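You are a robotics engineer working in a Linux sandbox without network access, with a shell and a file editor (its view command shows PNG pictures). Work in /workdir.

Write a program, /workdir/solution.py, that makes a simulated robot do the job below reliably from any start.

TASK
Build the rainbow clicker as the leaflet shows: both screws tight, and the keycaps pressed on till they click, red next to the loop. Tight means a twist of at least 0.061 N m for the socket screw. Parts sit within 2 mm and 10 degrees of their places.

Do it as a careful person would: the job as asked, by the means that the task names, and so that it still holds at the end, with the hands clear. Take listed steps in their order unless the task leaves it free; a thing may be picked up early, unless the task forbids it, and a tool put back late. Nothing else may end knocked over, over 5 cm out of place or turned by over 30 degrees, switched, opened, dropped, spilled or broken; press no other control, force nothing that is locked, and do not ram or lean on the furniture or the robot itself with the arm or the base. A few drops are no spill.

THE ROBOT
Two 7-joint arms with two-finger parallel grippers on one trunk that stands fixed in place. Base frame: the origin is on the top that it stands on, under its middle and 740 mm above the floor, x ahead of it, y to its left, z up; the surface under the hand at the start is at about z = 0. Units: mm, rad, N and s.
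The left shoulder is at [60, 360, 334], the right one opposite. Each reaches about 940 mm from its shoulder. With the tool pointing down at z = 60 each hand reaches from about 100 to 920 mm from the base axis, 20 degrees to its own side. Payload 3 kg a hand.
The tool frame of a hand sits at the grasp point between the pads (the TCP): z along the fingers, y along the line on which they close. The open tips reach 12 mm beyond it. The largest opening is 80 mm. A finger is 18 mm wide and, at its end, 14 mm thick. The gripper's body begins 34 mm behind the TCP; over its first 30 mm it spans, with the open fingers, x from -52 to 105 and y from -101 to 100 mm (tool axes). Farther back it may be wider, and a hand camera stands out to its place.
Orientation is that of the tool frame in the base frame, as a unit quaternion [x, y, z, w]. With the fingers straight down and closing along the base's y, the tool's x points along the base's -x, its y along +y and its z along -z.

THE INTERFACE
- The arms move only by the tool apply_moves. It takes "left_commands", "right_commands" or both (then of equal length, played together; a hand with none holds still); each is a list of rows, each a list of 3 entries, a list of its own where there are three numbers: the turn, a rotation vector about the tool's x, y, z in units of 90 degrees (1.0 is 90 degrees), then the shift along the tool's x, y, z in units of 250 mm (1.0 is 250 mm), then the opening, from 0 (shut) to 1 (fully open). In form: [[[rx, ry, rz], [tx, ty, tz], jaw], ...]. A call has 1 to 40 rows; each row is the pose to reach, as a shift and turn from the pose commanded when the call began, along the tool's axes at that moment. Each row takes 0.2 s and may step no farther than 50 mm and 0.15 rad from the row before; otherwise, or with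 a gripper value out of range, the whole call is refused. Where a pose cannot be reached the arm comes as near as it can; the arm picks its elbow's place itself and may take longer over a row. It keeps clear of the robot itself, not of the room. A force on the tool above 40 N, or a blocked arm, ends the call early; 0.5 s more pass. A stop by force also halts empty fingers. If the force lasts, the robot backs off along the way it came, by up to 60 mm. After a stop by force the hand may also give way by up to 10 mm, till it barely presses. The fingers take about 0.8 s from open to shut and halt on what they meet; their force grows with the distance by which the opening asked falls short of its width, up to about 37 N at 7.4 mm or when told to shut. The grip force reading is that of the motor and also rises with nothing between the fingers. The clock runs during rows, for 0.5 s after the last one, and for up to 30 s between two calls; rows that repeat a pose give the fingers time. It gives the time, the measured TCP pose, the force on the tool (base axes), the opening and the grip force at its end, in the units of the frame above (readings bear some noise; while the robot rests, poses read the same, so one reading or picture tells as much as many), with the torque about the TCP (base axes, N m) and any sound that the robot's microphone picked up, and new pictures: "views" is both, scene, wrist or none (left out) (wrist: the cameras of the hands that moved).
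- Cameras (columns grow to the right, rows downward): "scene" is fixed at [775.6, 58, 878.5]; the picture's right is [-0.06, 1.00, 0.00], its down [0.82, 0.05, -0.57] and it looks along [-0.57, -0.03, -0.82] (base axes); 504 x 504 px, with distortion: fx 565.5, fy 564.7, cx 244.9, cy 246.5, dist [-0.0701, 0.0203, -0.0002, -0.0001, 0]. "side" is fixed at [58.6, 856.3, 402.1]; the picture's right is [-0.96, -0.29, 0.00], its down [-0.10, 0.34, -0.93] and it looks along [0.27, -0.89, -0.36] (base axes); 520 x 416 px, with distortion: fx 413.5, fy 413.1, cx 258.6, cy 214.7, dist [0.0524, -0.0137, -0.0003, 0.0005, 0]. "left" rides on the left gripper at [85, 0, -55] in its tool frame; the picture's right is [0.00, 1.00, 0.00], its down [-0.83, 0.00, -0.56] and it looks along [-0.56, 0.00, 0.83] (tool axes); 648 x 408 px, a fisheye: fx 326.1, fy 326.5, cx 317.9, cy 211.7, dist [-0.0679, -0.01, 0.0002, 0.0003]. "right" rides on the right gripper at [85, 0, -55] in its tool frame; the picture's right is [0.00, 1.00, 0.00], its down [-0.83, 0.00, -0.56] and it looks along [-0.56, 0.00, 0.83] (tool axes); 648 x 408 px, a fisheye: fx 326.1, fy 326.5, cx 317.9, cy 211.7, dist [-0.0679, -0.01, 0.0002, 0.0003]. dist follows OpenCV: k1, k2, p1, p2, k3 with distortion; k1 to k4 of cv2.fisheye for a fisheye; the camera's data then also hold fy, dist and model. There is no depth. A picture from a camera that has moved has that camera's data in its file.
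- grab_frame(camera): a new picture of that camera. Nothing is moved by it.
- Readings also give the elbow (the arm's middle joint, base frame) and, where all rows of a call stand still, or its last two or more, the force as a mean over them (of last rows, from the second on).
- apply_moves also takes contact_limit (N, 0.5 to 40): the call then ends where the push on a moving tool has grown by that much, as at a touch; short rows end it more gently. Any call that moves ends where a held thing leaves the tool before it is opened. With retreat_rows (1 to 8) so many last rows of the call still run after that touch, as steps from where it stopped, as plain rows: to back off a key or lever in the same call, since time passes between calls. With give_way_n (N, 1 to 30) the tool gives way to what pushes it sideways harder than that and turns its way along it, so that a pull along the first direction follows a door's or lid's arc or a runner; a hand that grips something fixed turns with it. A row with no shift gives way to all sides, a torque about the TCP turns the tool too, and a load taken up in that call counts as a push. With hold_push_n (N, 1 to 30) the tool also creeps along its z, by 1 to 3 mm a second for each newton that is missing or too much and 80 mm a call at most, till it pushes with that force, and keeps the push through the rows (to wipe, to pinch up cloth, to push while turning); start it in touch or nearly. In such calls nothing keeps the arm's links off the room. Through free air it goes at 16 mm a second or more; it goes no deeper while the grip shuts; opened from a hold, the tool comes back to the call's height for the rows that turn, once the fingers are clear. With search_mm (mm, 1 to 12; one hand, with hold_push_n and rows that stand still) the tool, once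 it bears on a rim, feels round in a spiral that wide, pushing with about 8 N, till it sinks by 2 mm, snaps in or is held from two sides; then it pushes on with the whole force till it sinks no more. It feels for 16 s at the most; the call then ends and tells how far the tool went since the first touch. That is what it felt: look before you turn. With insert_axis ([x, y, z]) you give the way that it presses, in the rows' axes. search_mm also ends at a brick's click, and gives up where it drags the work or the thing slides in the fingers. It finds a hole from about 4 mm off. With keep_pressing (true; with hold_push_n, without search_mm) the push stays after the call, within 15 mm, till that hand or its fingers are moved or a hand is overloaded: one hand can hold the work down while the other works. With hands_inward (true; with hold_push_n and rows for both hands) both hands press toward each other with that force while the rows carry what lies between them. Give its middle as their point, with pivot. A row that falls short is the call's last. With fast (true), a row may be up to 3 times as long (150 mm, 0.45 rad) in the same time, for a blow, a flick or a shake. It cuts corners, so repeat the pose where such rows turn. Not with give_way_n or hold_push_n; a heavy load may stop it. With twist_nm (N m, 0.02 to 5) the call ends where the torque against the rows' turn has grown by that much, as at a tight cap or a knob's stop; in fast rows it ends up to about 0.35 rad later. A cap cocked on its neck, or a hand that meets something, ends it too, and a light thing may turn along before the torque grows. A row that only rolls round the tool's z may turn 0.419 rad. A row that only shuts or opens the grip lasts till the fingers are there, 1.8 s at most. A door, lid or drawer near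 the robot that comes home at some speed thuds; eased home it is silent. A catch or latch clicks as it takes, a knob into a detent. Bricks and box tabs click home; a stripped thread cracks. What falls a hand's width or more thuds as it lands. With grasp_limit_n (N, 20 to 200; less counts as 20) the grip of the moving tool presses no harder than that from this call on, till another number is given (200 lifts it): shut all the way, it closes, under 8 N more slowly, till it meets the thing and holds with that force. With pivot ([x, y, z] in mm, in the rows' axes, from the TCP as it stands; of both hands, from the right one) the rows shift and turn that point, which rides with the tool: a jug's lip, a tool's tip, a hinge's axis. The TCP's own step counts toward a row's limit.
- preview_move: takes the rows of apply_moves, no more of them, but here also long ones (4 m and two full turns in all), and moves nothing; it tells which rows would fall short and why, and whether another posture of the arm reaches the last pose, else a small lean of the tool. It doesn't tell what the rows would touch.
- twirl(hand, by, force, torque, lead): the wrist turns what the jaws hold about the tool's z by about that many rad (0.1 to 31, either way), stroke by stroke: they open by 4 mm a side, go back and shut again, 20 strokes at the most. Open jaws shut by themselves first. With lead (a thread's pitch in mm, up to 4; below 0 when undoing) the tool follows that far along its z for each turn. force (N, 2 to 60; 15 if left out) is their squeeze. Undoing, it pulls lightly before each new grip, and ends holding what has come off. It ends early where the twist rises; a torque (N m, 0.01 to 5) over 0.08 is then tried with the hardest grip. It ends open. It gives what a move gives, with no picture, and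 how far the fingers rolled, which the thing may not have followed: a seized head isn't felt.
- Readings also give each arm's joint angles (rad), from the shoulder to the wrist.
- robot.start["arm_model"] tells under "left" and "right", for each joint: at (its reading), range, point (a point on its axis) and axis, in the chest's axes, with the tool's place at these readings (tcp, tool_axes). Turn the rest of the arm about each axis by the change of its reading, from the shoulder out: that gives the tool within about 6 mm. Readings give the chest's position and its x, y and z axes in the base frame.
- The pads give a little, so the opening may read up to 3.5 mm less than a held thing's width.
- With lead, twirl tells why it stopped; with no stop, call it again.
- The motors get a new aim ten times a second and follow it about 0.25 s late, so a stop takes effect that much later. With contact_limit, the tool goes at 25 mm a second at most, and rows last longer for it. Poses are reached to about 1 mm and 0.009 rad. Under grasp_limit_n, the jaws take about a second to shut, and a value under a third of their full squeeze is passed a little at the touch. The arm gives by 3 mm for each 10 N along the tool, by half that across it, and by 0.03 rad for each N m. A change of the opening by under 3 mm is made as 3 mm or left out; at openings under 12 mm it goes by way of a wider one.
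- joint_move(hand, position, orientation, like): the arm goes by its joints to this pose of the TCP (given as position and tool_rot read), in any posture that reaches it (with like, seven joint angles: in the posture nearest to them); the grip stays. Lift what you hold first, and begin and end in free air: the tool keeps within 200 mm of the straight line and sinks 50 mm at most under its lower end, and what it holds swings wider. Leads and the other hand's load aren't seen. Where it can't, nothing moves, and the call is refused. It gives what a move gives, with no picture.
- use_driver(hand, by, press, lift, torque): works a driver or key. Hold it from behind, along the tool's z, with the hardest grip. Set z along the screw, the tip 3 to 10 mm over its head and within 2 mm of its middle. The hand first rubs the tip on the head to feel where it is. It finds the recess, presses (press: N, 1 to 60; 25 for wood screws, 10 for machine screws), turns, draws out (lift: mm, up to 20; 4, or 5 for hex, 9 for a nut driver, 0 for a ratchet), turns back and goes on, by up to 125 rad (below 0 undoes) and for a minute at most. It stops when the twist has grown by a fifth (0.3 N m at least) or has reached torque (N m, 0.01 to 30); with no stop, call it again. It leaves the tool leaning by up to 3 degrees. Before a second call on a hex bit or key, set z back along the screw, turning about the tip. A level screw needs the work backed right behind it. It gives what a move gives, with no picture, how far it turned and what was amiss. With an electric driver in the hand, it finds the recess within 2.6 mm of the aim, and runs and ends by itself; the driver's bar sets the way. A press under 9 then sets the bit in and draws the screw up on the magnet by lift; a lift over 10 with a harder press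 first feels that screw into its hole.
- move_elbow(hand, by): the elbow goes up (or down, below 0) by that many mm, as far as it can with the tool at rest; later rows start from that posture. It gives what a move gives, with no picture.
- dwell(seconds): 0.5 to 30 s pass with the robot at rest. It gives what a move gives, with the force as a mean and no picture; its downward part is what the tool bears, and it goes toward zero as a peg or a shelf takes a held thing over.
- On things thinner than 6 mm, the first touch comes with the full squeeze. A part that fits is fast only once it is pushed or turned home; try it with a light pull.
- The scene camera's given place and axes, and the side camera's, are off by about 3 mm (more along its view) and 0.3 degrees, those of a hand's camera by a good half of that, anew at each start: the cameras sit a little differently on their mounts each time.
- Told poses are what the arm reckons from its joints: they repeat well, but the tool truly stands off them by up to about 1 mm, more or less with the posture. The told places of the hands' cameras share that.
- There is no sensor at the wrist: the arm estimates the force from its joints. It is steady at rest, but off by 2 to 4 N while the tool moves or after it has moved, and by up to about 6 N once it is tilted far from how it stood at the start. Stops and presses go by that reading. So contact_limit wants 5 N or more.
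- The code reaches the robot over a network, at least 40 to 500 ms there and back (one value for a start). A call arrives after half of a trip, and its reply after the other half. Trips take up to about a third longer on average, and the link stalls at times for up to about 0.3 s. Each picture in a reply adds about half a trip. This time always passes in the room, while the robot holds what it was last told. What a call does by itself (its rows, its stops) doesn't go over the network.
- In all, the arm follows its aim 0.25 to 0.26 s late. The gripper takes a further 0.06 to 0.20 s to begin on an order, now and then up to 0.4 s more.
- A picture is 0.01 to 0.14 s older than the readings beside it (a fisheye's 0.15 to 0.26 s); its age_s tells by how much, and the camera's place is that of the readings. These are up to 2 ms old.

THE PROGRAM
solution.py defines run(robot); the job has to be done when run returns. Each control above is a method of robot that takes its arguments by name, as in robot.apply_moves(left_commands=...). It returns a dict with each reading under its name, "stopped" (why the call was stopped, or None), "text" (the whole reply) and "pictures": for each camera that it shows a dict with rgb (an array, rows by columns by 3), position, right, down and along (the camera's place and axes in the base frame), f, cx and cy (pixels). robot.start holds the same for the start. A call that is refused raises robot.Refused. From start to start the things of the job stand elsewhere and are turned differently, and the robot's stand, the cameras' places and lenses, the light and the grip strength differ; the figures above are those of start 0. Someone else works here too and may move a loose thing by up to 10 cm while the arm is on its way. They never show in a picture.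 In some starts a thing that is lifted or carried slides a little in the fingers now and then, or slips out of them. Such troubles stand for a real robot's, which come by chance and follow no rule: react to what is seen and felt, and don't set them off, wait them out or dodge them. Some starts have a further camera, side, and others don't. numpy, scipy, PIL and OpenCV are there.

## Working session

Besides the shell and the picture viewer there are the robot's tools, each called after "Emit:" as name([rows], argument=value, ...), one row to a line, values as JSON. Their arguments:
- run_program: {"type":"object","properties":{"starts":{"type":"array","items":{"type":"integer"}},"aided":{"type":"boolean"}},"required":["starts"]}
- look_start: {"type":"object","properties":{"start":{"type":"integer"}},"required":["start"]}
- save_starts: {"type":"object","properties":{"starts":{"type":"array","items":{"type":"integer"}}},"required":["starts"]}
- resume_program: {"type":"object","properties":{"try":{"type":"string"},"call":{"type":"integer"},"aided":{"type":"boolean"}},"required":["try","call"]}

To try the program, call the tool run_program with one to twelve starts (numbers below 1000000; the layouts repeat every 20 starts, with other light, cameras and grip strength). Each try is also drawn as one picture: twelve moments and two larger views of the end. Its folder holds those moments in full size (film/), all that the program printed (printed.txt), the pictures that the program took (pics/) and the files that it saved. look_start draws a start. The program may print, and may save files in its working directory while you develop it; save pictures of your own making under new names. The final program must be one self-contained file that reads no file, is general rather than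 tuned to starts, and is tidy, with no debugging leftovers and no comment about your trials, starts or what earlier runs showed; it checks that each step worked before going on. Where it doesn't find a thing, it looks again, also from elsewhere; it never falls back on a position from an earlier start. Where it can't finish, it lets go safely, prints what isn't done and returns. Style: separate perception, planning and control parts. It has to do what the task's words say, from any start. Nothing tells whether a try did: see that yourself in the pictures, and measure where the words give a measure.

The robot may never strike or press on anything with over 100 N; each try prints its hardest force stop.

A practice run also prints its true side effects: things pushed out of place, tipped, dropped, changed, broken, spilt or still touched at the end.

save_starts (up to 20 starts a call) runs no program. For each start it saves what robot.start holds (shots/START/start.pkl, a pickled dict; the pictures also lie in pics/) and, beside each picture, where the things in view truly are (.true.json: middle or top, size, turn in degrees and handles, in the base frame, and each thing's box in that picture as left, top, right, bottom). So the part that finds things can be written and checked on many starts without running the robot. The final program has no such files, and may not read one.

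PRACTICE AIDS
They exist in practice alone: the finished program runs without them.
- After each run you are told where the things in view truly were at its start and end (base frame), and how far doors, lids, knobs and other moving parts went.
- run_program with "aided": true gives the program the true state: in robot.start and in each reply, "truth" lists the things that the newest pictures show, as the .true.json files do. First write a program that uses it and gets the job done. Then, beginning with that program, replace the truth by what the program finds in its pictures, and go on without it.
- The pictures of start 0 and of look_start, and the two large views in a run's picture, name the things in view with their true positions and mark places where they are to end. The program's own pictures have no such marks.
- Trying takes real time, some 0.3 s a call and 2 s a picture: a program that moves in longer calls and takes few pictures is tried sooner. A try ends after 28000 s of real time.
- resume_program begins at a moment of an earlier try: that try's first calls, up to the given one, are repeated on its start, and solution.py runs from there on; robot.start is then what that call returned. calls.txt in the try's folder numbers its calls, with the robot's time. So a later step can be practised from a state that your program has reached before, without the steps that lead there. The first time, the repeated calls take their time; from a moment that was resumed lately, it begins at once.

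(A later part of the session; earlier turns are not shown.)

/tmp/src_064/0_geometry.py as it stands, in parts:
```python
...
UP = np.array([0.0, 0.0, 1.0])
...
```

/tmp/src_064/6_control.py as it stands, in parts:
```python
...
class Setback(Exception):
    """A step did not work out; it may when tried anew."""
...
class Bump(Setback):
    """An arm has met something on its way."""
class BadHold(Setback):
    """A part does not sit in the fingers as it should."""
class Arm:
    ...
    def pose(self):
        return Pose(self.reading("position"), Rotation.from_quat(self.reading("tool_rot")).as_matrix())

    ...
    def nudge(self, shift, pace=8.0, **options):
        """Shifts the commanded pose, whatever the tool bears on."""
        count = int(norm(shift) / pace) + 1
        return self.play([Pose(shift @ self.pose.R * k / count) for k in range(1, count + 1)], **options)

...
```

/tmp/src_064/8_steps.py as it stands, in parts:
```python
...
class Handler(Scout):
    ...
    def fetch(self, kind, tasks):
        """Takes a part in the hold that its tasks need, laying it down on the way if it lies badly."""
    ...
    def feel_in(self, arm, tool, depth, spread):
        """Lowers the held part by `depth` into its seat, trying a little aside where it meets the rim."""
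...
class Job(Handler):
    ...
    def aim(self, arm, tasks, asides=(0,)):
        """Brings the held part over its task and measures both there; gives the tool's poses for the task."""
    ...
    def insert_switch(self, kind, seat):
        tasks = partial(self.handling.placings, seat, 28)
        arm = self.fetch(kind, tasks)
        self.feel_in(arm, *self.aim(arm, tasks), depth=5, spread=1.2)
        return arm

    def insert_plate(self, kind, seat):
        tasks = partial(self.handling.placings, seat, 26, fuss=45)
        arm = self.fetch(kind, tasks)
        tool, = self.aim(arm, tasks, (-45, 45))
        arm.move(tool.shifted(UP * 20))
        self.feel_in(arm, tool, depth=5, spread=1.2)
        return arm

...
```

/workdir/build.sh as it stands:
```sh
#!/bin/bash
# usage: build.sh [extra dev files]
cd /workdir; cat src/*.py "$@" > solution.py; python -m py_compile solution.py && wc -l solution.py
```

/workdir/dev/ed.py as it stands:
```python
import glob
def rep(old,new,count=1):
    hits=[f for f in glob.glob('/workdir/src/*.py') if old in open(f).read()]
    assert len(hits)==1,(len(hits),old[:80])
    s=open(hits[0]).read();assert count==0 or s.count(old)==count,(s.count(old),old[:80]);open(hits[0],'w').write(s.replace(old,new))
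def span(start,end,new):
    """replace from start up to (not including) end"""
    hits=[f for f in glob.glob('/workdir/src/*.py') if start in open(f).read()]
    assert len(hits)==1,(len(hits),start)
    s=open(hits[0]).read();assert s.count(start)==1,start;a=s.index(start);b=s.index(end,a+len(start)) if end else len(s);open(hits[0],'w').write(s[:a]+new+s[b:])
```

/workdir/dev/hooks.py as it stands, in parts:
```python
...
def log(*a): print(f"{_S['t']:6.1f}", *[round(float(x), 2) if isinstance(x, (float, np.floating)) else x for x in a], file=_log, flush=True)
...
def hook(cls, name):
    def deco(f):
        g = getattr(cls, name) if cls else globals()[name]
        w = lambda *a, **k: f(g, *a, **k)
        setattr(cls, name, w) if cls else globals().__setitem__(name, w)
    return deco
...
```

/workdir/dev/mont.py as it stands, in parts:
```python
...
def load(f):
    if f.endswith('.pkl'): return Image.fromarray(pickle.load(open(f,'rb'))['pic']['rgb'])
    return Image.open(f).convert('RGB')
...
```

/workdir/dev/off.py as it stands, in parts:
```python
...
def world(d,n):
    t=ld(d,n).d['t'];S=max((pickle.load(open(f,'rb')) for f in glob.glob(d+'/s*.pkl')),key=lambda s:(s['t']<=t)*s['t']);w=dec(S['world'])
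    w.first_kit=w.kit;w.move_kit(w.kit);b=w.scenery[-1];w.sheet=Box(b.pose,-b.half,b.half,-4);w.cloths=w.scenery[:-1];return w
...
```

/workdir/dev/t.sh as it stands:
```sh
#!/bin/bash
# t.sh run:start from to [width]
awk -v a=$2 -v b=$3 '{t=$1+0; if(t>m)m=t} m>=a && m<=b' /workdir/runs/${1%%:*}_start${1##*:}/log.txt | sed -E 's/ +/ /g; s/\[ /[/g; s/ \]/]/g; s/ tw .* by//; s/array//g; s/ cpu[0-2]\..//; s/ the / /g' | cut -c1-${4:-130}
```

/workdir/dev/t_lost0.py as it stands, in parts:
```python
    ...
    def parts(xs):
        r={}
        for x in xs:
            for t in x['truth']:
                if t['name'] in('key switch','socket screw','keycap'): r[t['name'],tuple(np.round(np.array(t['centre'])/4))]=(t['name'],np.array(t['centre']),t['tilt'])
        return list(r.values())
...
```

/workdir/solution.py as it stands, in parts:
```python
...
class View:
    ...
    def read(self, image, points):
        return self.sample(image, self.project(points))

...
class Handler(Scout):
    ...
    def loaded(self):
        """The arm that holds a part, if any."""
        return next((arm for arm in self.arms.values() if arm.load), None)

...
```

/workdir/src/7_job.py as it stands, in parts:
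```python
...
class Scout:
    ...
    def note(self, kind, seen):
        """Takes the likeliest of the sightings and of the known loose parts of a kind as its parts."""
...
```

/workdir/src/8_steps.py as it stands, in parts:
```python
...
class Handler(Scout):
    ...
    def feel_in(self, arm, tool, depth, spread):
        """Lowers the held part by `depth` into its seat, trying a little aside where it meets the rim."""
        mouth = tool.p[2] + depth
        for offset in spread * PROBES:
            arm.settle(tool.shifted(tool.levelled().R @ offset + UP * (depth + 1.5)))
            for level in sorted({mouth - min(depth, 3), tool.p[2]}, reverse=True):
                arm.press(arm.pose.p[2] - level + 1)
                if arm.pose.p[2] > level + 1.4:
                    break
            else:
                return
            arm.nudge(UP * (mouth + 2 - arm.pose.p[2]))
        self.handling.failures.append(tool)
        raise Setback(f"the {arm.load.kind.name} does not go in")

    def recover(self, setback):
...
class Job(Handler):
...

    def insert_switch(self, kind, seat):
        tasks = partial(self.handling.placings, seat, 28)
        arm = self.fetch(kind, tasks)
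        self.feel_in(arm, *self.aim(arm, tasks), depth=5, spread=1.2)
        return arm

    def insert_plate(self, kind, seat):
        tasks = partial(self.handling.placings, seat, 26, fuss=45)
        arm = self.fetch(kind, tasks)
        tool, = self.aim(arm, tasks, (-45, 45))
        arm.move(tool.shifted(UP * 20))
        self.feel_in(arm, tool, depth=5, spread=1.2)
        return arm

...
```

```bash
cd /workdir && cat src/6_control.py
```

```text
# ======================================================================================
# Control
# ======================================================================================

class Setback(Exception):
    """A step did not work out; it may when tried anew."""
    weight = 1  # how much of the patience for a step it uses up


class Lost(Setback):
    """A part is nowhere to be seen."""
    weight = 5


class NoWay(Setback):
    """The arms cannot get to a pose."""
    weight = 2


class Bump(Setback):
    """An arm has met something on its way."""


class BadHold(Setback):
    """A part does not sit in the fingers as it should."""


class Arm:
    """Commands to one arm, and its newest readings."""

    def __init__(self, robot, hand):
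        self.robot, self.hand, self.reply = robot, hand, robot.start
        self.opening = min(80.0, self.width)
        self.load = None
        self.clicked = False  # whether a keycap was heard to click since this was last reset
        self.mount, self.gains = np.zeros(6), np.ones(3, np.float32)

    def reading(self, name):
        return np.array(self.reply[f"{self.hand}_{name}"], float)

    @property
    def pose(self):
        return Pose(self.reading("position"), Rotation.from_quat(self.reading("tool_rot")).as_matrix())

    @property
    def joints(self):
        return self.reading("joint angles")

    @property
    def width(self):
        return float(self.reading("grip_width"))

    @property
    def lowest(self):
        """The height of the fingers' lowest corner."""
        return min(box.points()[:, 2].min() for box in finger_boxes(self.pose, self.width))

    def rows(self, steps):
        """Poses in the frame of the pose last commanded, as rows whose turns run on without a jump."""
        rows, last = [], np.zeros(3)
        for step in steps:
            vector = turn_vector(step.R)
            last = min((vector + k * 2 * np.pi * unit(vector) for k in (0, -1, 1)), key=lambda v: norm(v - last))
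            rows.append([(last / (90 * DEG)).tolist(), (step.p / 250).tolist(), self.opening / 80])
        return {f"{self.hand}_commands": rows}

    def play(self, steps, **options):
        try:
            self.reply = self.robot.apply_moves(**self.rows(steps), **options)
        except self.robot.Refused as refusal:
            raise NoWay(f"the robot refused a move: {refusal}") from None
        self.clicked |= any(sound in str(self.reply.get("heard")) for sound in ("snap", "click"))
        return self.reply["stopped"]

    def run(self, poses, **options):
        """Goes through close poses in free air."""
        origin = self.pose
        while poses:
            steps = [origin.inverse @ pose for pose in poses[:40]]
            steps = list(itertools.takewhile(lambda step: norm(turn_vector(step.R)) < 3, steps))
            stopped = self.play(steps, **options)
            if stopped:
                raise (NoWay if "robot's body" in stopped else Bump)(f"the {self.hand} arm was stopped: {stopped}")
            origin, poses = poses[len(steps) - 1], poses[len(steps):]
        miss = self.pose.twist_to(origin)
        if norm(miss[:3]) > 8 or norm(miss[3:]) > 0.08:
            raise NoWay(f"the {self.hand} arm fell short")

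    def follow(self, legs):
        """Goes along legs, resting at the corners; an empty hand turns twice as fast."""
        poses = []
        for leg in legs:
            brisk = self.load is None and norm(leg[-1].p - leg[0].p) < 25 * len(leg)
            poses += poses[-1:] + (leg[::-2][::-1] if brisk else leg)
        self.run(poses, fast=self.load is None)

    def move(self, target, reach=45.0):
        self.run(between(self.pose, target, reach=reach))

    def settle(self, target, tolerance=0.3):
        """Goes to a pose, slowly at the end, and takes out what friction leaves of the error at the load's tip.

        A tool that comes down on something stays there.
        """
        way, tip, commanded = target.p - self.pose.p, self.load.held.p if self.load else np.zeros(3), target.p[2]
        near = target.shifted(-way * min(1, 3.9 / (norm(way) + 1e-9)))
        self.run(between(self.pose, near, reach=5) + between(near, target, reach=1.4), contact_limit=22)
        for _ in range(4):
            if self.pose.p[2] > commanded + 2.2 and self.reading("contact_force")[2] > 6:
                return self.ease(commanded)
            miss, skew = target(tip) - self.pose(tip), self.pose.twist_to(target)[3:]
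            skew *= np.abs(skew) > 0.012
            if np.abs(miss * [1, 1, 0.6]).max() <= tolerance and not skew.any():
                return
            commanded += 0.7 * miss[2]
            if self.play([Pose(tip).nudged(0.7 * np.r_[miss @ self.pose.R, skew]) @ Pose(-tip)]):
                return

    def nudge(self, shift, pace=8.0, **options):
        """Shifts the commanded pose, whatever the tool bears on."""
        count = int(norm(shift) / pace) + 1
        return self.play([Pose(shift @ self.pose.R * k / count) for k in range(1, count + 1)], **options)

    def press(self, depth):
        """Pushes down lightly by that much and takes back what the tool did not go."""
        goal = self.pose.p[2] - depth
        if not self.nudge(-UP * depth, pace=max(1.5, depth / 12), contact_limit=20):
            self.ease(goal)
        if self.load and self.width < 2:
            raise Setback(f"the {self.load.kind.name} has slipped out of the fingers")

    def ease(self, commanded):
        """Takes the load off a tool that was sent down to a height and did not get there."""
        stuck = self.pose.p[2] - commanded
        if stuck > 0.9:
            self.nudge(UP * (stuck - 0.6), pace=4.0)

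    def feel_round(self):
        """Bears down lightly and circles till the load sinks off the rim that it stands on."""
        self.play([BASE] * 2, hold_push_n=8, search_mm=2.5, insert_axis=(-UP @ self.pose.R).tolist())

    def press_till_click(self):
        """Pushes down harder and harder, up to about 35 N."""
        commanded = self.pose.p[2]
        for step in (3, 2, 2, 2, 1.5, 1.5, 1.5, 1.5):
            if self.clicked or norm(self.reading("contact_force")) > 32:
                break
            commanded -= step
            if self.nudge(-UP * step, pace=1.5):
                return
        self.ease(commanded)

    def spin(self, tip, angles, rises=0.0, **options):
        """Turns the tool clockwise about the upright line through a point of its frame, a row to each angle."""
        down, rows = -UP @ self.pose.R, np.broadcast(angles, rises)
        steps = [Pose(tip - down * rise, turn(down * angle)) @ Pose(-tip) for angle, rise in rows]
        stopped = self.play(steps, fast=True, **options)
        if stopped and "torque" not in stopped:
            raise Bump(f"the {self.hand} arm was stopped: {stopped}")
        return bool(stopped)

    def turned_from(self, pose):
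        """How far the tool is turned clockwise from a pose, as seen from above."""
        return (pose.yaw - self.pose.yaw + 0.5) % (2 * np.pi) - 0.5

    def change_posture(self, target, posture):
        try:
            self.reply = self.robot.joint_move(hand=self.hand, position=target.p.tolist(), like=posture.tolist(),
                                               orientation=Rotation.from_matrix(target.R).as_quat().tolist())
        except self.robot.Refused:
            return False
        if self.reply["stopped"]:
            raise Bump(f"the {self.hand} arm was stopped: {self.reply['stopped']}")
        return True

    def raise_elbow(self):
        with suppress(self.robot.Refused):
            self.reply = self.robot.move_elbow(hand=self.hand, by=150)

    def can_pass(self, poses):
        """Asks the robot whether its own joints and links let the tool through these poses."""
        origin = self.pose.inverse
        steps = [origin @ pose for pose in poses[::-(len(poses) // 20 + 1)][::-1]]
        try:
            reply = self.robot.preview_move(**self.rows(steps))
        except self.robot.Refused:
            return False
        return f"{self.hand} hand would fall short" not in reply

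    def grip(self, opening):
        self.opening = opening
        self.play([BASE])

    def look(self):
        self.play([BASE], views="wrist")
        return self.corrected(View(self.reply["pictures"][self.hand], self.hand, self.pose, self.width))

    def corrected(self, view):
        view.correct(self.mount, self.gains)
        return view


class Pilot:
    """Takes the arms to where the planner's options begin, one arm at a time."""

    def __init__(self, arms, planner, active):
        self.arms, self.planner, self.active = arms, planner, active
        self.latest = []  # the poses of the option last set out for
        self.trail = []  # where the active arm has stopped since it was parked

    def effort(self, option):
        arm, goal = self.arms[option.hand], option.poses[0]
        twist = arm.pose.twist_to(goal)
        return (option.cost + 2 * norm(twist[3:]) + 0.005 * norm(twist[:3])
                + 0.11 * max(0, -SIDE[option.hand] * goal.p[1]) + 10 * (self.active == OTHER[option.hand]))

    @property
    def swivel(self):
        """How far the elbow of the arm that is out has swung aside."""
        return self.planner.chains[self.active].swivel(self.arms[self.active].joints) if self.active else 0.0

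    def mind_elbow(self, most_swivel=150):
        if self.swivel > most_swivel:
            self.arms[self.active].raise_elbow()

    def take(self, options, what, limit=np.inf):
        """Goes to the first pose of the best option that can be reached; gives that option and its arm."""
        self.mind_elbow()
        order = itertools.count()
        queue = sorted((self.effort(option), next(order), option, None, False)
                       for option in options if self.arms[OTHER[option.hand]].load is None)
        while queue and queue[0][0] < limit:
            cost, _, option, posture, anew = heapq.heappop(queue)
            if posture is None:
                for posture, anew in itertools.product(self.planner.postures(option.hand, option.poses), (0, 1)):
                    extra = self.planner.chains[option.hand].strain(posture) + 12 * anew
                    heapq.heappush(queue, (cost + extra, next(order), option, posture, anew))
                continue
            with suppress(NoWay):
                self.latest = option.poses
                if (not anew or self.change_posture(option, posture)) and self.travel(option, posture):
                    self.trail.append(option.poses[0])
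                    return option, self.arms[option.hand]
        raise NoWay(f"found no way to {what}")

    def clear_fingers(self, arm, opening):
        """Raises an empty hand till its fingers are free to move to another opening."""
        room = self.planner.room(arm.hand)
        bodies = [hand_body(round(width)) for width in np.linspace(arm.width, opening, 4)]
        for rise in range(0, 121, 15):
            if all(room.gap(body, arm.pose.shifted(UP * rise), 3) >= 3 for body in bodies):
                return rise and arm.nudge(UP * rise, pace=15)

    def plans(self, finder, option, posture):
        arm = self.arms[option.hand]
        if arm.load:
            body = hand_body(arm.width, arm.load.kind, arm.load.held)
        else:
            body = hand_body(option.opening or arm.opening)
            self.clear_fingers(arm, option.opening or arm.opening)
        for route in finder(option, posture, arm.pose, arm.joints, body):
            if self.active == OTHER[option.hand]:
                self.park()
            yield route

    def set_out(self, arm, option, route):
        self.active = option.hand
        if arm.load is None:
            arm.opening = option.opening or arm.opening
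        arm.follow(route.legs)
        return all(self.assume(arm, posture) for posture in route.postures)

    def travel(self, option, posture):
        arm = self.arms[option.hand]
        for route in itertools.islice(self.plans(self.planner.routes, option, posture), 3):
            if arm.can_pass(sum(route.legs, []) + self.planner.onward(option.poses)):
                return self.set_out(arm, option, route)
        return False

    def change_posture(self, option, posture):
        arm = self.arms[option.hand]
        for route in self.plans(self.planner.changes, option, posture):
            if norm(arm.pose.p - route.legs[-1][-1].p) < 10 or arm.can_pass(sum(route.legs, [])):
                return self.set_out(arm, option, route)
        return False

    def assume(self, arm, posture):
        """Takes an arm to a posture in short moves of its joints, and in still shorter ones if the robot refuses."""
        chain = self.planner.chains[arm.hand]
        for stride in (0.7, 0.35, 0.17):
            change = np.abs(posture - arm.joints)
            count = int(max(*change[:6], change[6] / 2) / stride) + (change.max() > 0.08)
            if all(arm.change_posture(chain.forward(step)[0], step)
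                   for step in np.linspace(arm.joints, posture, count + 1)[1:]):
                return True
        return False

    def retreat(self):
        """Takes the arm that is out one stop back along the way that it came."""
        self.trail, stops = self.trail[:-2], self.trail[-2:-1]
        self.take([Option(0, self.active, [pose]) for pose in stops], "go back")

    def park(self):
        """Takes the arm that is out back to its side and usual posture, if need be by the way that it came."""
        if self.active is None:
            return
        arm, target, usual = self.arms[self.active], parking(self.active), self.planner.usual[self.active]
        stops = [Option(200 * index, arm.hand, [pose]) for index, pose in enumerate([target, *self.trail[-5:-1]])]
        while stops:
            try:
                stops = stops[:stops.index(self.take(stops, "park")[0])]
            except NoWay:
                raise Setback(f"the {arm.hand} arm cannot get out of the way") from None
        if np.abs(arm.joints - usual).max() > 0.3:
            arm.change_posture(target, usual)
        self.active, self.trail = None, []
```

```bash
cd /workdir && python - <<'E'
import sys;sys.path.insert(0,'dev')
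from ed import *
span('''    def insert_switch(self, kind, seat):
''','''    def insert_plate(''','''    def insert_switch(self, kind, seat):
        """Sets a switch in its pocket. If it meets something, or none is found, one may have fallen in there."""
        tasks = partial(self.handling.placings, seat, 28)
        try:
            arm = self.fetch(kind, tasks)
            self.feel_in(arm, *self.aim(arm, tasks), depth=5, spread=1.2)
        except (Bump, Lost):
            self.note(kind, [(self.world.case(seat(kind.middle)), 4.0)])
            raise
        return arm

''')
rep('''raise Setback(f"the {arm.load.kind.name} does not go in")''','''raise Bump(f"the {arm.load.kind.name} does not go in")''')
E
grep -n "STOP" runs/065_start8/log.txt | grep -v spin | cut -c1-220 | head -40
```

```text
192:1054.3    STOP left the force on the tool changed by as much as was asked None [1.3 0.2 4.2] 12.9
195:1078.1    STOP left the held thing left the tool None [ 0.6 -2.7  0.4] 0.0
223:1194.2    STOP left the force on the tool changed by as much as was asked None [ 1.5 -1.3  4.4] 12.9
232:1245.6    STOP left the force on the tool changed by as much as was asked None [ 0.  -1.3  3.6] 12.9
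250:1336.6    STOP left the force on the tool changed by as much as was asked None [-0.5 -1.   4.1] 12.9
259:1387.2    STOP left the force on the tool changed by as much as was asked None [-0.1 -2.1  3.8] 12.9
277:1484.0    STOP left the force on the tool changed by as much as was asked None [ 0.5 -1.2  3.7] 12.9
283:1522.4    STOP left the held thing left the tool None [ 1.2 -2.7  0.7] 0.0
307:1638.7    STOP right the force on the tool changed by as much as was asked None [-1.1  0.9  3.3] 12.9
339:1773.1    STOP right the held thing left the tool None [-0.8 -0.1  0.6] 0.0
360:1857.3    STOP right the force on the tool changed by as much as was asked None [-1.6 -2.   6.1] 12.9
379:1981.7    STOP right the force on the tool changed by as much as was asked None [-1.4  0.1  2.4] 12.9
387:2049.7    STOP right the force on the tool changed by as much as was asked None [-1.5  0.4  2. ] 12.9
654:3585.5    STOP left the held thing left the tool thud [-1.  -3.7  0.8] 0.0
686:3768.6    STOP left the force on the tool passed its limit at 40 N (the readings are from after the stop) None [-0.2 -2.2 -0.4] 6.8
716:3917.6    STOP left the force on the tool changed by as much as was asked None [ 0.4 -0.3  0.7] 2.7
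719:3934.1    STOP left the force on the tool changed by as much as was asked None [-0.2 -2.2  1.9] 2.7
723:3962.6    STOP left the force on the tool passed its limit at 86 N (the readings are from after the stop) None [-0.1 -0.6  4. ] 2.7
726:3981.3    STOP left the force on the tool passed its limit at 41 N (the readings are from after the stop) None [ 0.9 -0.3  1.1] 2.7
728:3991.3    STOP left the force on the tool changed by as much as was asked None [-0.3 -1.2  0.9] 2.7
731:3998.1    STOP left the force on the tool passed its limit at 59 N (the readings are from after the stop) None [ 0.3 -0.6  1.4] 2.7
```

```bash
cd /workdir && sed -n 700,733p runs/065_start8/log.txt | cut -c1-200
```

```text
3842.2   take lay the screw down left c26 [415.71  12.53  18.49] y30.0 t180.0 [ 0.8  0.4 -0.   2.4  0.   0.3 -1.9] cpu1.1
3847.7     press 4 went 3.1 to 12.11 [ 1.5 -2.3  4.3] 7.2
3852.6     grip 0.0 [ 0.4 -1.  -0.3] 18.0
3855.8   take see the screw left c2 [364.43   8.18  57.74] y60.0 t165.0 [ 1.4  0.4 -0.4  2.4 -0.2  0.5 -1. ] cpu0.1
3860.6   take see the screw left c3 [402.86  24.74  64.79] y-30.0 t180.0 [ 0.7  0.3  0.1  2.5 -0.1  0.4 -2.8] cpu0.1
3867.8   take see the screw left c9 [440.18 -30.26  64.79] y180.0 t180.0 [ 1.4  0.6 -0.6  2.2  0.6  0.5  0.4] cpu0.1
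3869.0   fit screw [253, 254, 255] [428.33  19.27   7.95] y-149.4 t80.0 s0.35 True TRUE [-0.2 -0.1 -0.4] y-59.0 t80
3873.4   take take the screw left c6 [414.76  11.25  21.2 ] y-149.4 t150.0 [ 2.   0.9 -0.9  2.4  0.6  0.3  1.2] cpu0.0
3874.5     pick v256 d [ 0.91  0.23 -0.  ] [ 1.3  0.  -0.2] ag0.51 es0.74 TRUE [ 0.6  0.4 -0.4] y-59.0 t80
3882.2     press 2.5 went 0.8 to 15.01 [-0.2 -1.   4.3] 20.5
3885.0     grip 7.2 [ 0.3 -1.4  1.4] 23.9
3886.6    elbow [ 2.    0.89 -0.93  2.38  0.56  0.32  1.24] [ 1.58  0.59 -0.69  2.38 -0.56  0.31  2.05]
3895.9   take bring the screw to its place left c-1 [276.31 139.83  46.44] y86.7 t129.9 [ 1.5  0.4 -0.4  2.5 -0.3  1.1 -0.3] cpu0.2
3898.4     fit_hold v257 d [-0.14  0.    0.07] [ 0. -0.  0.] ag0.41 es0.42 TRUE [-0.3  0.6 -0.1] y-169.0 t1
3898.4     fit_case v257 [ 0.06  0.09 -0.07] ag0.14 es0.71
3907.2     press 9.73 went 6.4 to 40.01 [-0.8 -4.3  4.5] 3.0
3917.6    STOP left the force on the tool changed by as much as was asked None [ 0.4 -0.3  0.7] 2.7
3917.6     press 6.53 went 0.9 to 42.31 [ 0.4 -0.3  0.7] 2.7
3926.9     press 5.13 went 1.1 to 40.71 [ 1.1 -2.1  3.4] 2.7
3934.1    STOP left the force on the tool changed by as much as was asked None [-0.2 -2.2  1.9] 2.7
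3934.1     press 5.93 went 1.0 to 41.61 [-0.2 -2.2  1.9] 2.7
3942.3     press 5.93 went 1.3 to 41.31 [-0.9 -4.1  4. ] 2.7
3952.9     press 5.83 went 1.2 to 41.31 [ 4.5 -7.7  7.6] 2.7
3962.6    STOP left the force on the tool passed its limit at 86 N (the readings are from after the stop) None [-0.1 -0.6  4. ] 2.7
3962.6     press 5.13 went 1.1 to 40.71 [-0.1 -0.6  4. ] 2.7
3972.2     press 5.83 went 1.9 to 40.61 [-1.8 -5.2  4.1] 2.7
3981.3    STOP left the force on the tool passed its limit at 41 N (the readings are from after the stop) None [ 0.9 -0.3  1.1] 2.7
3981.3     press 5.13 went 1.1 to 40.71 [ 0.9 -0.3  1.1] 2.7
3991.3    STOP left the force on the tool changed by as much as was asked None [-0.3 -1.2  0.9] 2.7
3991.3     press 4.93 went 1.1 to 40.51 [-0.3 -1.2  0.9] 2.7
3996.9     press 5.63 went 2.0 to 40.31 [-0.5 -2.1  4.6] 2.7
3998.1    STOP left the force on the tool passed its limit at 59 N (the readings are from after the stop) None [ 0.3 -0.6  1.4] 2.7
3998.1 SETBACK the screw does not go in v257
3999.3     grip 2.7 [-0.7 -2.2  1.1] 23.6
```

```bash
cd /workdir && python - <<'E'
import sys;sys.path.insert(0,'dev')
from ed import *
rep('''        mouth = tool.p[2] + depth
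''','''        mouth, width = tool.p[2] + depth, arm.width
''')
rep('''            arm.nudge(UP * (mouth + 2 - arm.pose.p[2]))
''','''            arm.nudge(UP * (mouth + 2 - arm.pose.p[2]))
            if arm.width < width - 3:
                raise BadHold(f"the {arm.load.kind.name} has slid in the fingers")
''')
E
ls dev; grep -l RESUME dev/*; grep -n "DROP\|STEP" runs/065_start5/log.txt | head; dev/t.sh 065:5 200 260 | cut -c1-200 | head -30; awk '$0 ~ /2[0-9][0-9]\./' runs/065_start5/calls.txt | head -5
```

```text
ba.py
cam.py
census.pkl
census.py
dr.py
drag.py
drops.py
dv.py
ed.py
fv.py
g.sh
hooks.py
kit.py
lib0.py
mont.py
off.py
plate.py
ride.py
rs.py
sm.py
sp.py
t.sh
t1.py
t2.py
t_census.py
t_edge.py
t_fit.py
t_plan.py
t_shape.py
t_survey.py
t_sweep.py
topple.py
x_edge.py
x_inspect.py
x_self.py
dev/hooks.py
dev/rs.py
1:   0.0 STEP 0 <lambda>  real 0
11: 105.9 STEP 0 make_way  real 100
12: 105.9 STEP 1 build_in switch real 114
22: 146.1 DROP switch [-65.   0.  54.]
28: 155.6 STEP 2 build_in switch real 160
36: 200.8 DROP switch [-39.   1.  58.]
241:1068.1 STEP 3 build_in switch real 1281
248:1099.3 DROP switch [-13.   1.  58.]
286:1260.9 STEP 4 build_in switch real 1489
295:1313.4 DROP switch [12.  0. 59.]
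 200.8 DROP switch [-39. 1. 58.]
 203.1 grip 0.0 [0.9 1.1 0.3] 31.7
 203.1 SETBACK forced drop v25
 204.0 grip 0.0 [0.7 1. 0.5] 31.0
 208.9 take see switch right c2 [322.84 44.83 69.09] y180.0 t150.0 [0.4 0.5 0.4 2.2 0.2 0.9 0.7]
 209.9 sits v26 d [-0.3 -0.47 0.] [0. 0. -1.] ag-0.21 es0.32 
 215.8 take see switch right c3 [278.02 69.83 86.46] y90.0 t180.0 [-0.1 0.7 1.1 2.4 -1. 0.7 -2.9]
 216.7 sits v27 d [-0.32 -0.74 0.] [0. -0. 7.5] ag-0.17 es0.28 
 216.7 elbow [-0.08 0.66 1.09 2.38 -1.01 0.69 -2.93] [0.38 0.37 0.65 2.43 -0.51 0.46 -3.25]
 220.7 take see switch right c25 [296.12 48.32 89.76] y30.0 t165.0 [0.4 0.4 0.6 2.3 -0.1 0.7 -2.6]
 221.5 sits v28 d [-0.7 -0.24 0.] [-0. 0. -0.3] ag-0.20 es0.50 
 226.7 take see switch right c21 [283.1 89.83 89.76] y180.0 t165.0 [1.5 0.3 -0.4 2.4 -0.4 0.3 1.5]
 227.6 sits v29 d [-0.73 0.01 -0.] [0. -0. 2.2] ag-0.10 es0.23 
 229.8 take see switch right c2 [284.58 34.09 79.41] y150.0 t165.0 [0.9 0.3 0.1 2.5 0.6 0.4 1.]
 236.4 take see switch right c5 [306.99 50.01 86.46] y60.0 t180.0 [0.3 0.4 0.6 2.4 -0.5 0.5 -2.8]
 248.0 take see switch left c2 [324.82 381. 44.76] y180.0 t150.0 [-0.4 0.2 0.3 2.8 -0.2 0.7 0.1]
 252.2 take see switch left c20 [320.15 240.07 61.82] y150.0 t120.0 [-0.1 0.5 0.5 2.3 -0.3 1.4 0.2]
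 253.1 fit switch [32, 33] [281.06 334.31 6.91] y-71.9 t100.0 s0.70 True TRUE [-0.2 -0. -0.3] y19.0 t100
 253.1 SETBACK found no way to take switch v33
 258.0 take see screw left c2 [355.55 277. 50.07] y180.0 t165.0 [-0.3 0.2 0.5 2.8 -0. 0.4 0.2]
121 200.8 s apply_moves
122 201.9 s apply_moves
123 203.1 s apply_moves
124 204.0 s apply_moves
125 205.1 s apply_moves
```

```bash
cd /workdir && cat > dev/pocket.py <<'E'
@hook(Job, 'steps')
def _(f, s): return list(f(s))[:4]
@hook(Handler, 'recover')
def _(f, s, e):
    part = s.loaded and s.loaded.load; f(s, e)
    if 'forced' in str(e) and _S['step'] == 2 and s.world.kit.p[0] < 255: s.world.parts.remove(part); log('FORGOT')
E
./build.sh dev/hooks.py dev/drops.py dev/pocket.py; python -c "import ast;ast.parse(open('solution.py').read())"; awk 'length>120' src/*.py
```

```text
3223 solution.py
```

Emit:
run_program(starts=[5,14], aided=true)

```text
start 5: the program ran to its end; ended at 626 s after 371 calls; force stops 0; side effects: none; picture: runs/066_start5/film.png
truly, at the start (base frame, mm): key switch middle [278.0, 343.0, 5.0], turned 19.0 degrees; key switch middle [302.0, 405.0, 7.0], turned 63.0 degrees; key switch middle [101.0, 191.0, 7.0], turned -158.0 degrees; key switch middle [498.0, 228.0, 4.0], turned 136.0 degrees; key switch middle [417.0, 96.0, 15.0], turned 159.0 degrees; key switch middle [175.0, 202.0, 7.0], turned -62.0 degrees; top plate middle [362.0, 41.0, 18.0], turned -97.0 degrees; keycap middle [314.0, -155.0, 12.0], turned -87.0 degrees; keycap middle [226.0, -238.0, 4.0], turned -97.0 degrees; keycap middle [319.0, -110.0, 12.0], turned -94.0 degrees; keycap middle [283.0, -94.0, 12.0], turned 165.0 degrees; keycap middle [298.0, -242.0, 4.0], turned 131.0 degrees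; keycap middle [174.0, -195.0, 9.0], turned -119.0 degrees; socket screw middle [401.0, 227.0, 9.0], turned -27.0 degrees; socket screw middle [418.0, 168.0, 9.0], turned -129.0 degrees; clicker leaflet middle [582.0, -71.0, 130.0], turned -94.0 degrees
truly, at the end (base frame, mm): key switch middle [277.0, 90.0, 26.0], turned -97.0 degrees; key switch middle [302.0, 405.0, 7.0], turned 63.0 degrees; key switch middle [101.0, 191.0, 7.0], turned -158.0 degrees; key switch middle [498.0, 228.0, 4.0], turned 136.0 degrees; key switch middle [280.0, 116.0, 26.0], turned 173.0 degrees; key switch middle [175.0, 202.0, 7.0], turned -62.0 degrees; top plate middle [362.0, 41.0, 18.0], turned -97.0 degrees; keycap middle [314.0, -155.0, 12.0], turned -87.0 degrees; keycap middle [226.0, -238.0, 4.0], turned -97.0 degrees; keycap middle [319.0, -110.0, 12.0], turned -94.0 degrees; keycap middle [283.0, -94.0, 12.0], turned 165.0 degrees; keycap middle [298.0, -242.0, 4.0], turned 131.0 degrees; keycap middle [174.0, -195.0, 9.0], turned -118.0 degrees; socket screw middle [401.0, 227.0, 9.0], turned -27.0 degrees; socket screw middle [418.0, 168.0, 9.0], turned -129.0 degrees; folded yellow t-shirt middle [427.0, -411.0, 37.0], turned -95.0 degrees
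The clicker is built.

start 14: the program ran to its end; ended at 400 s after 260 calls; force stops 0; side effects: none; picture: runs/066_start14/film.png
truly, at the start (base frame, mm): key switch middle [123.0, 144.0, 1.0], turned -127.0 degrees; key switch middle [181.0, 210.0, 9.0], turned 112.0 degrees; key switch middle [173.0, 260.0, 9.0], turned -117.0 degrees; key switch middle [382.0, 139.0, 9.0], turned 177.0 degrees; key switch middle [428.0, 191.0, 1.0], turned 170.0 degrees; key switch middle [160.0, 159.0, 1.0], turned -3.0 degrees; top plate middle [329.0, 32.0, 11.0], turned -87.0 degrees; keycap middle [314.0, -169.0, 6.0], turned -77.0 degrees; keycap middle [258.0, -245.0, 5.0], turned -32.0 degrees; keycap middle [312.0, -124.0, 6.0], turned -84.0 degrees; keycap middle [175.0, -124.0, 2.0], turned -161.0 degrees; keycap middle [316.0, -214.0, 6.0], turned -70.0 degrees; keycap middle [259.0, -172.0, 6.0], turned -98.0 degrees; socket screw middle [329.0, 206.0, 3.0], turned -61.0 degrees; socket screw middle [433.0, 130.0, -5.0], turned -178.0 degrees; clicker leaflet middle [576.0, -25.0, 124.0], turned -87.0 degrees
truly, at the end (base frame, mm): key switch middle [123.0, 144.0, 1.0], turned -127.0 degrees; key switch middle [181.0, 210.0, 9.0], turned 112.0 degrees; key switch middle [173.0, 260.0, 9.0], turned -117.0 degrees; key switch middle [236.0, 92.0, 20.0], turned 93.0 degrees; key switch middle [237.0, 66.0, 20.0], turned -88.0 degrees; key switch middle [110.0, 60.0, -2.0], turned 81.0 degrees; top plate middle [329.0, 32.0, 11.0], turned -87.0 degrees; keycap middle [314.0, -169.0, 6.0], turned -77.0 degrees; keycap middle [258.0, -246.0, 5.0], turned -32.0 degrees; keycap middle [312.0, -124.0, 6.0], turned -84.0 degrees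; keycap middle [174.0, -125.0, 2.0], turned -161.0 degrees; keycap middle [316.0, -214.0, 6.0], turned -70.0 degrees; keycap middle [259.0, -172.0, 6.0], turned -98.0 degrees; socket screw middle [329.0, 206.0, 3.0], turned -61.0 degrees; socket screw middle [433.0, 130.0, -5.0], turned -178.0 degrees; yellow t-shirt middle [406.0, 473.0, 25.0], its own corners (two of the hem, then the upper outer ends) [[416.0, 408.0, -7.0], [409.0, 456.0, -7.0], [504.0, 512.0, -8.0], [336.0, 415.0, -8.0]], the middle of its top edge [415.0, 552.0, -7.0], 19% lying open
The clicker is built.
```

```bash
cd /workdir && for s in 5 14; do echo == $s; grep "DROP\|STEP\|SETBACK\|FORGOT\|fit switch\|get at\|lay the\|STOP\|GIVE" runs/066_start$s/log.txt | cut -c1-170; done
```

```text
== 5
   0.0 STEP 0 <lambda>  real 0
 107.5 STEP 0 make_way  real 99
 107.5 STEP 1 build_in switch real 106
 130.9   fit switch [18, 19] [416.32  96.38   6.24] y67.7 t0.0 s0.67 True TRUE [ 0.7 -0.4 -0.5] y159.0 t0
 146.4 DROP switch [-65.  -1.  54.]
 148.8 SETBACK forced drop v21
 205.6   fit switch [30, 31] [287.56 121.57  22.24] y85.1 t0.0 s0.68 True TRUE [ 0.4 -0.6 -0.5] y86.0 t0
 205.6 SETBACK found no way to take the switch v31
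 221.2   fit switch [32, 33] [287.3  121.39  22.24] y85.8 t0.0 s0.69 True TRUE [ 0.7 -0.4 -0.5] y86.0 t0
 251.9 STEP 2 build_in switch real 237
 265.9   fit switch [37, 38] [281.43 334.67   7.02] y-71.2 t100.0 s0.67 True TRUE [-0.5 -0.3 -0.4] y19.0 t100
 265.9 SETBACK found no way to take the switch v38
 295.6 SETBACK found no way to take the switch v44
 316.6   take get at the switch left c164 [278.85 342.76  13.67] y93.8 t151.0 [-1.   0.5  0.3  2.7 -2.3 -0.3  0. ] cpu3.5
 338.4   take lay the switch down left c64 [415.93   7.95  27.49] y60.0 t136.0 [ 0.2  0.8  0.9  2.  -1.2  1.5 -0.3] cpu6.8
 354.9   fit switch [46, 47] [420.86   8.84   6.24] y59.8 t0.0 s0.76 True TRUE [ 0.1  0.2 -0.5] y-31.0 t0
 370.4 DROP switch [-38.  -1.  57.]
 373.2 SETBACK forced drop v48
 422.1   fit switch [57, 58] [272.1   96.02  32.8 ] y134.0 t120.7 s0.66 False TRUE [-0.8  0.1 -0.1] y-148.0 t121
 428.2   fit switch [57, 58, 59] [271.82  95.98  32.51] y32.7 t120.9 s0.64 False TRUE [-0.5  0.1  0.3] y-148.0 t121
 438.8   fit switch [57, 58, 59, 60] [271.88  96.13  32.43] y32.8 t120.7 s0.64 False TRUE [-0.5 -0.   0.3] y-148.0 t121
 438.8 SETBACK found no way to take the switch v60
 453.4   fit switch [61, 62] [271.4   96.17  32.03] y133.8 t120.2 s0.64 False TRUE [-0.1 -0.   0.6] y-148.0 t121
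 460.6   fit switch [61, 62, 63] [271.58  96.11  32.02] y133.1 t119.7 s0.64 False TRUE [-0.3  0.1  0.6] y-148.0 t121
 469.0   fit switch [61, 62, 63, 64] [271.48  95.97  32.31] y132.6 t120.5 s0.67 False TRUE [-0.2  0.1  0.4] y-148.0 t121
 469.0 SETBACK found no way to take the switch v64
 479.4   take get at the switch left c274 [277.01  89.1   40.37] y117.2 t135.7 [ 0.3  0.5  0.5  2.3 -0.2  1.2  0. ] cpu0.0
 494.9   take lay the switch down left c142 [180.    35.46  17.97] y90.0 t165.0 [ 0.5  0.3  0.6  2.7 -0.5  0.5  0.1] cpu5.9
 512.1   fit switch [66, 67] [180.82  37.74   7.02] y88.6 t100.0 s0.59 True TRUE [ 0.4 -0.6 -0.4] y179.0 t100
 512.1 SETBACK found no way to take the switch v67
 523.0   take get at the switch left c160 [180.62  29.23  13.67] y-91.4 t151.0 [-1.2 -0.4  2.5  2.5  0.2  0.8 -3.5] cpu0.3
 548.9   take lay the switch down left c56 [180.    82.    14.42] y90.0 t136.0 [-0.8 -0.7  2.2  2.5  0.4  1.1 -0.6] cpu6.6
 565.2   fit switch [69, 70] [180.7   81.22  -1.76] y-2.6 t0.0 s0.61 True TRUE [-0.7 -0.2 -0.5] y-2.0 t0
 619.1 STEP 3 withdraw  real 621
== 14
   0.0 STEP 0 <lambda>  real 0
  98.1 STEP 0 make_way  real 94
  98.1 STEP 1 build_in switch real 102
 126.9   fit switch [18, 19] [381.38 139.27  -0.26] y-3.2 t0.0 s0.77 True TRUE [ 0.6 -0.3 -0. ] y177.0 t0
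 138.9 DROP switch [-99. 127.  46.]
 141.4 SETBACK forced drop v20
 165.7   fit switch [25, 26] [236.62  91.71  15.74] y1.9 t0.0 s0.13 True TRUE [-76.6  67.3 -24. ] y-3.0 t0
 175.9   fit switch [27, 28] [360.29 131.41  -0.26] y63.0 t0.0 s0.71 True TRUE [ 0.7  0.6 -0. ] y153.0 t0
 175.9 SETBACK found no way to take the switch v28
 180.1   take get at the switch left c132 [362.69 134.08  14.04] y48.0 t180.0 [ 0.   0.3  0.4  2.7 -0.7  0.2 -1.2] cpu0.0
 190.8   take lay the switch down left c11 [391.7   32.94  14.4 ] y60.0 t180.0 [ 0.2  0.4  0.5  2.5 -0.6  0.3 -0.9] cpu2.8
 204.7   fit switch [30, 31] [390.57  30.31  -0.26] y60.3 t0.0 s0.73 True TRUE [ 0.4 -0.3 -0. ] y150.0 t0
 251.4 STEP 2 build_in switch real 250
 267.8   fit switch [35, 36] [160.11 159.86  -8.26] y-3.3 t0.0 s0.67 True TRUE [-0.1 -0.9 -0. ] y-3.0 t0
 289.5 DROP switch [-53. -10.  59.]
 292.2 SETBACK forced drop v37
 295.0 FORGOT
 329.7   fit switch [42, 43] [237.66  65.06  19.45] y-87.2 t152.5 s0.27 False TRUE [-1.7 22.6  8.8] y93.0 t0
 336.9   fit switch [42, 43, 44] [237.5   64.97  19.36] y-86.3 t152.0 s0.15 False TRUE [-1.5 22.7  8.9] y93.0 t0
 355.2   fit switch [45, 46] [427.36 190.42  -8.26] y-8.3 t0.0 s0.67 True TRUE [ 0.6  0.6 -0. ] y170.0 t0
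 388.2 STEP 3 withdraw  real 376
```

```bash
cd /workdir && ./build.sh && python -c "import solution" && grep -c hook solution.py; rm -rf /tmp/src_067; cp -r src /tmp/src_067; df -h /workdir | tail -1
```

```text
3023 solution.py
0
/dev/vda        252G   12G   71G  14% /
```

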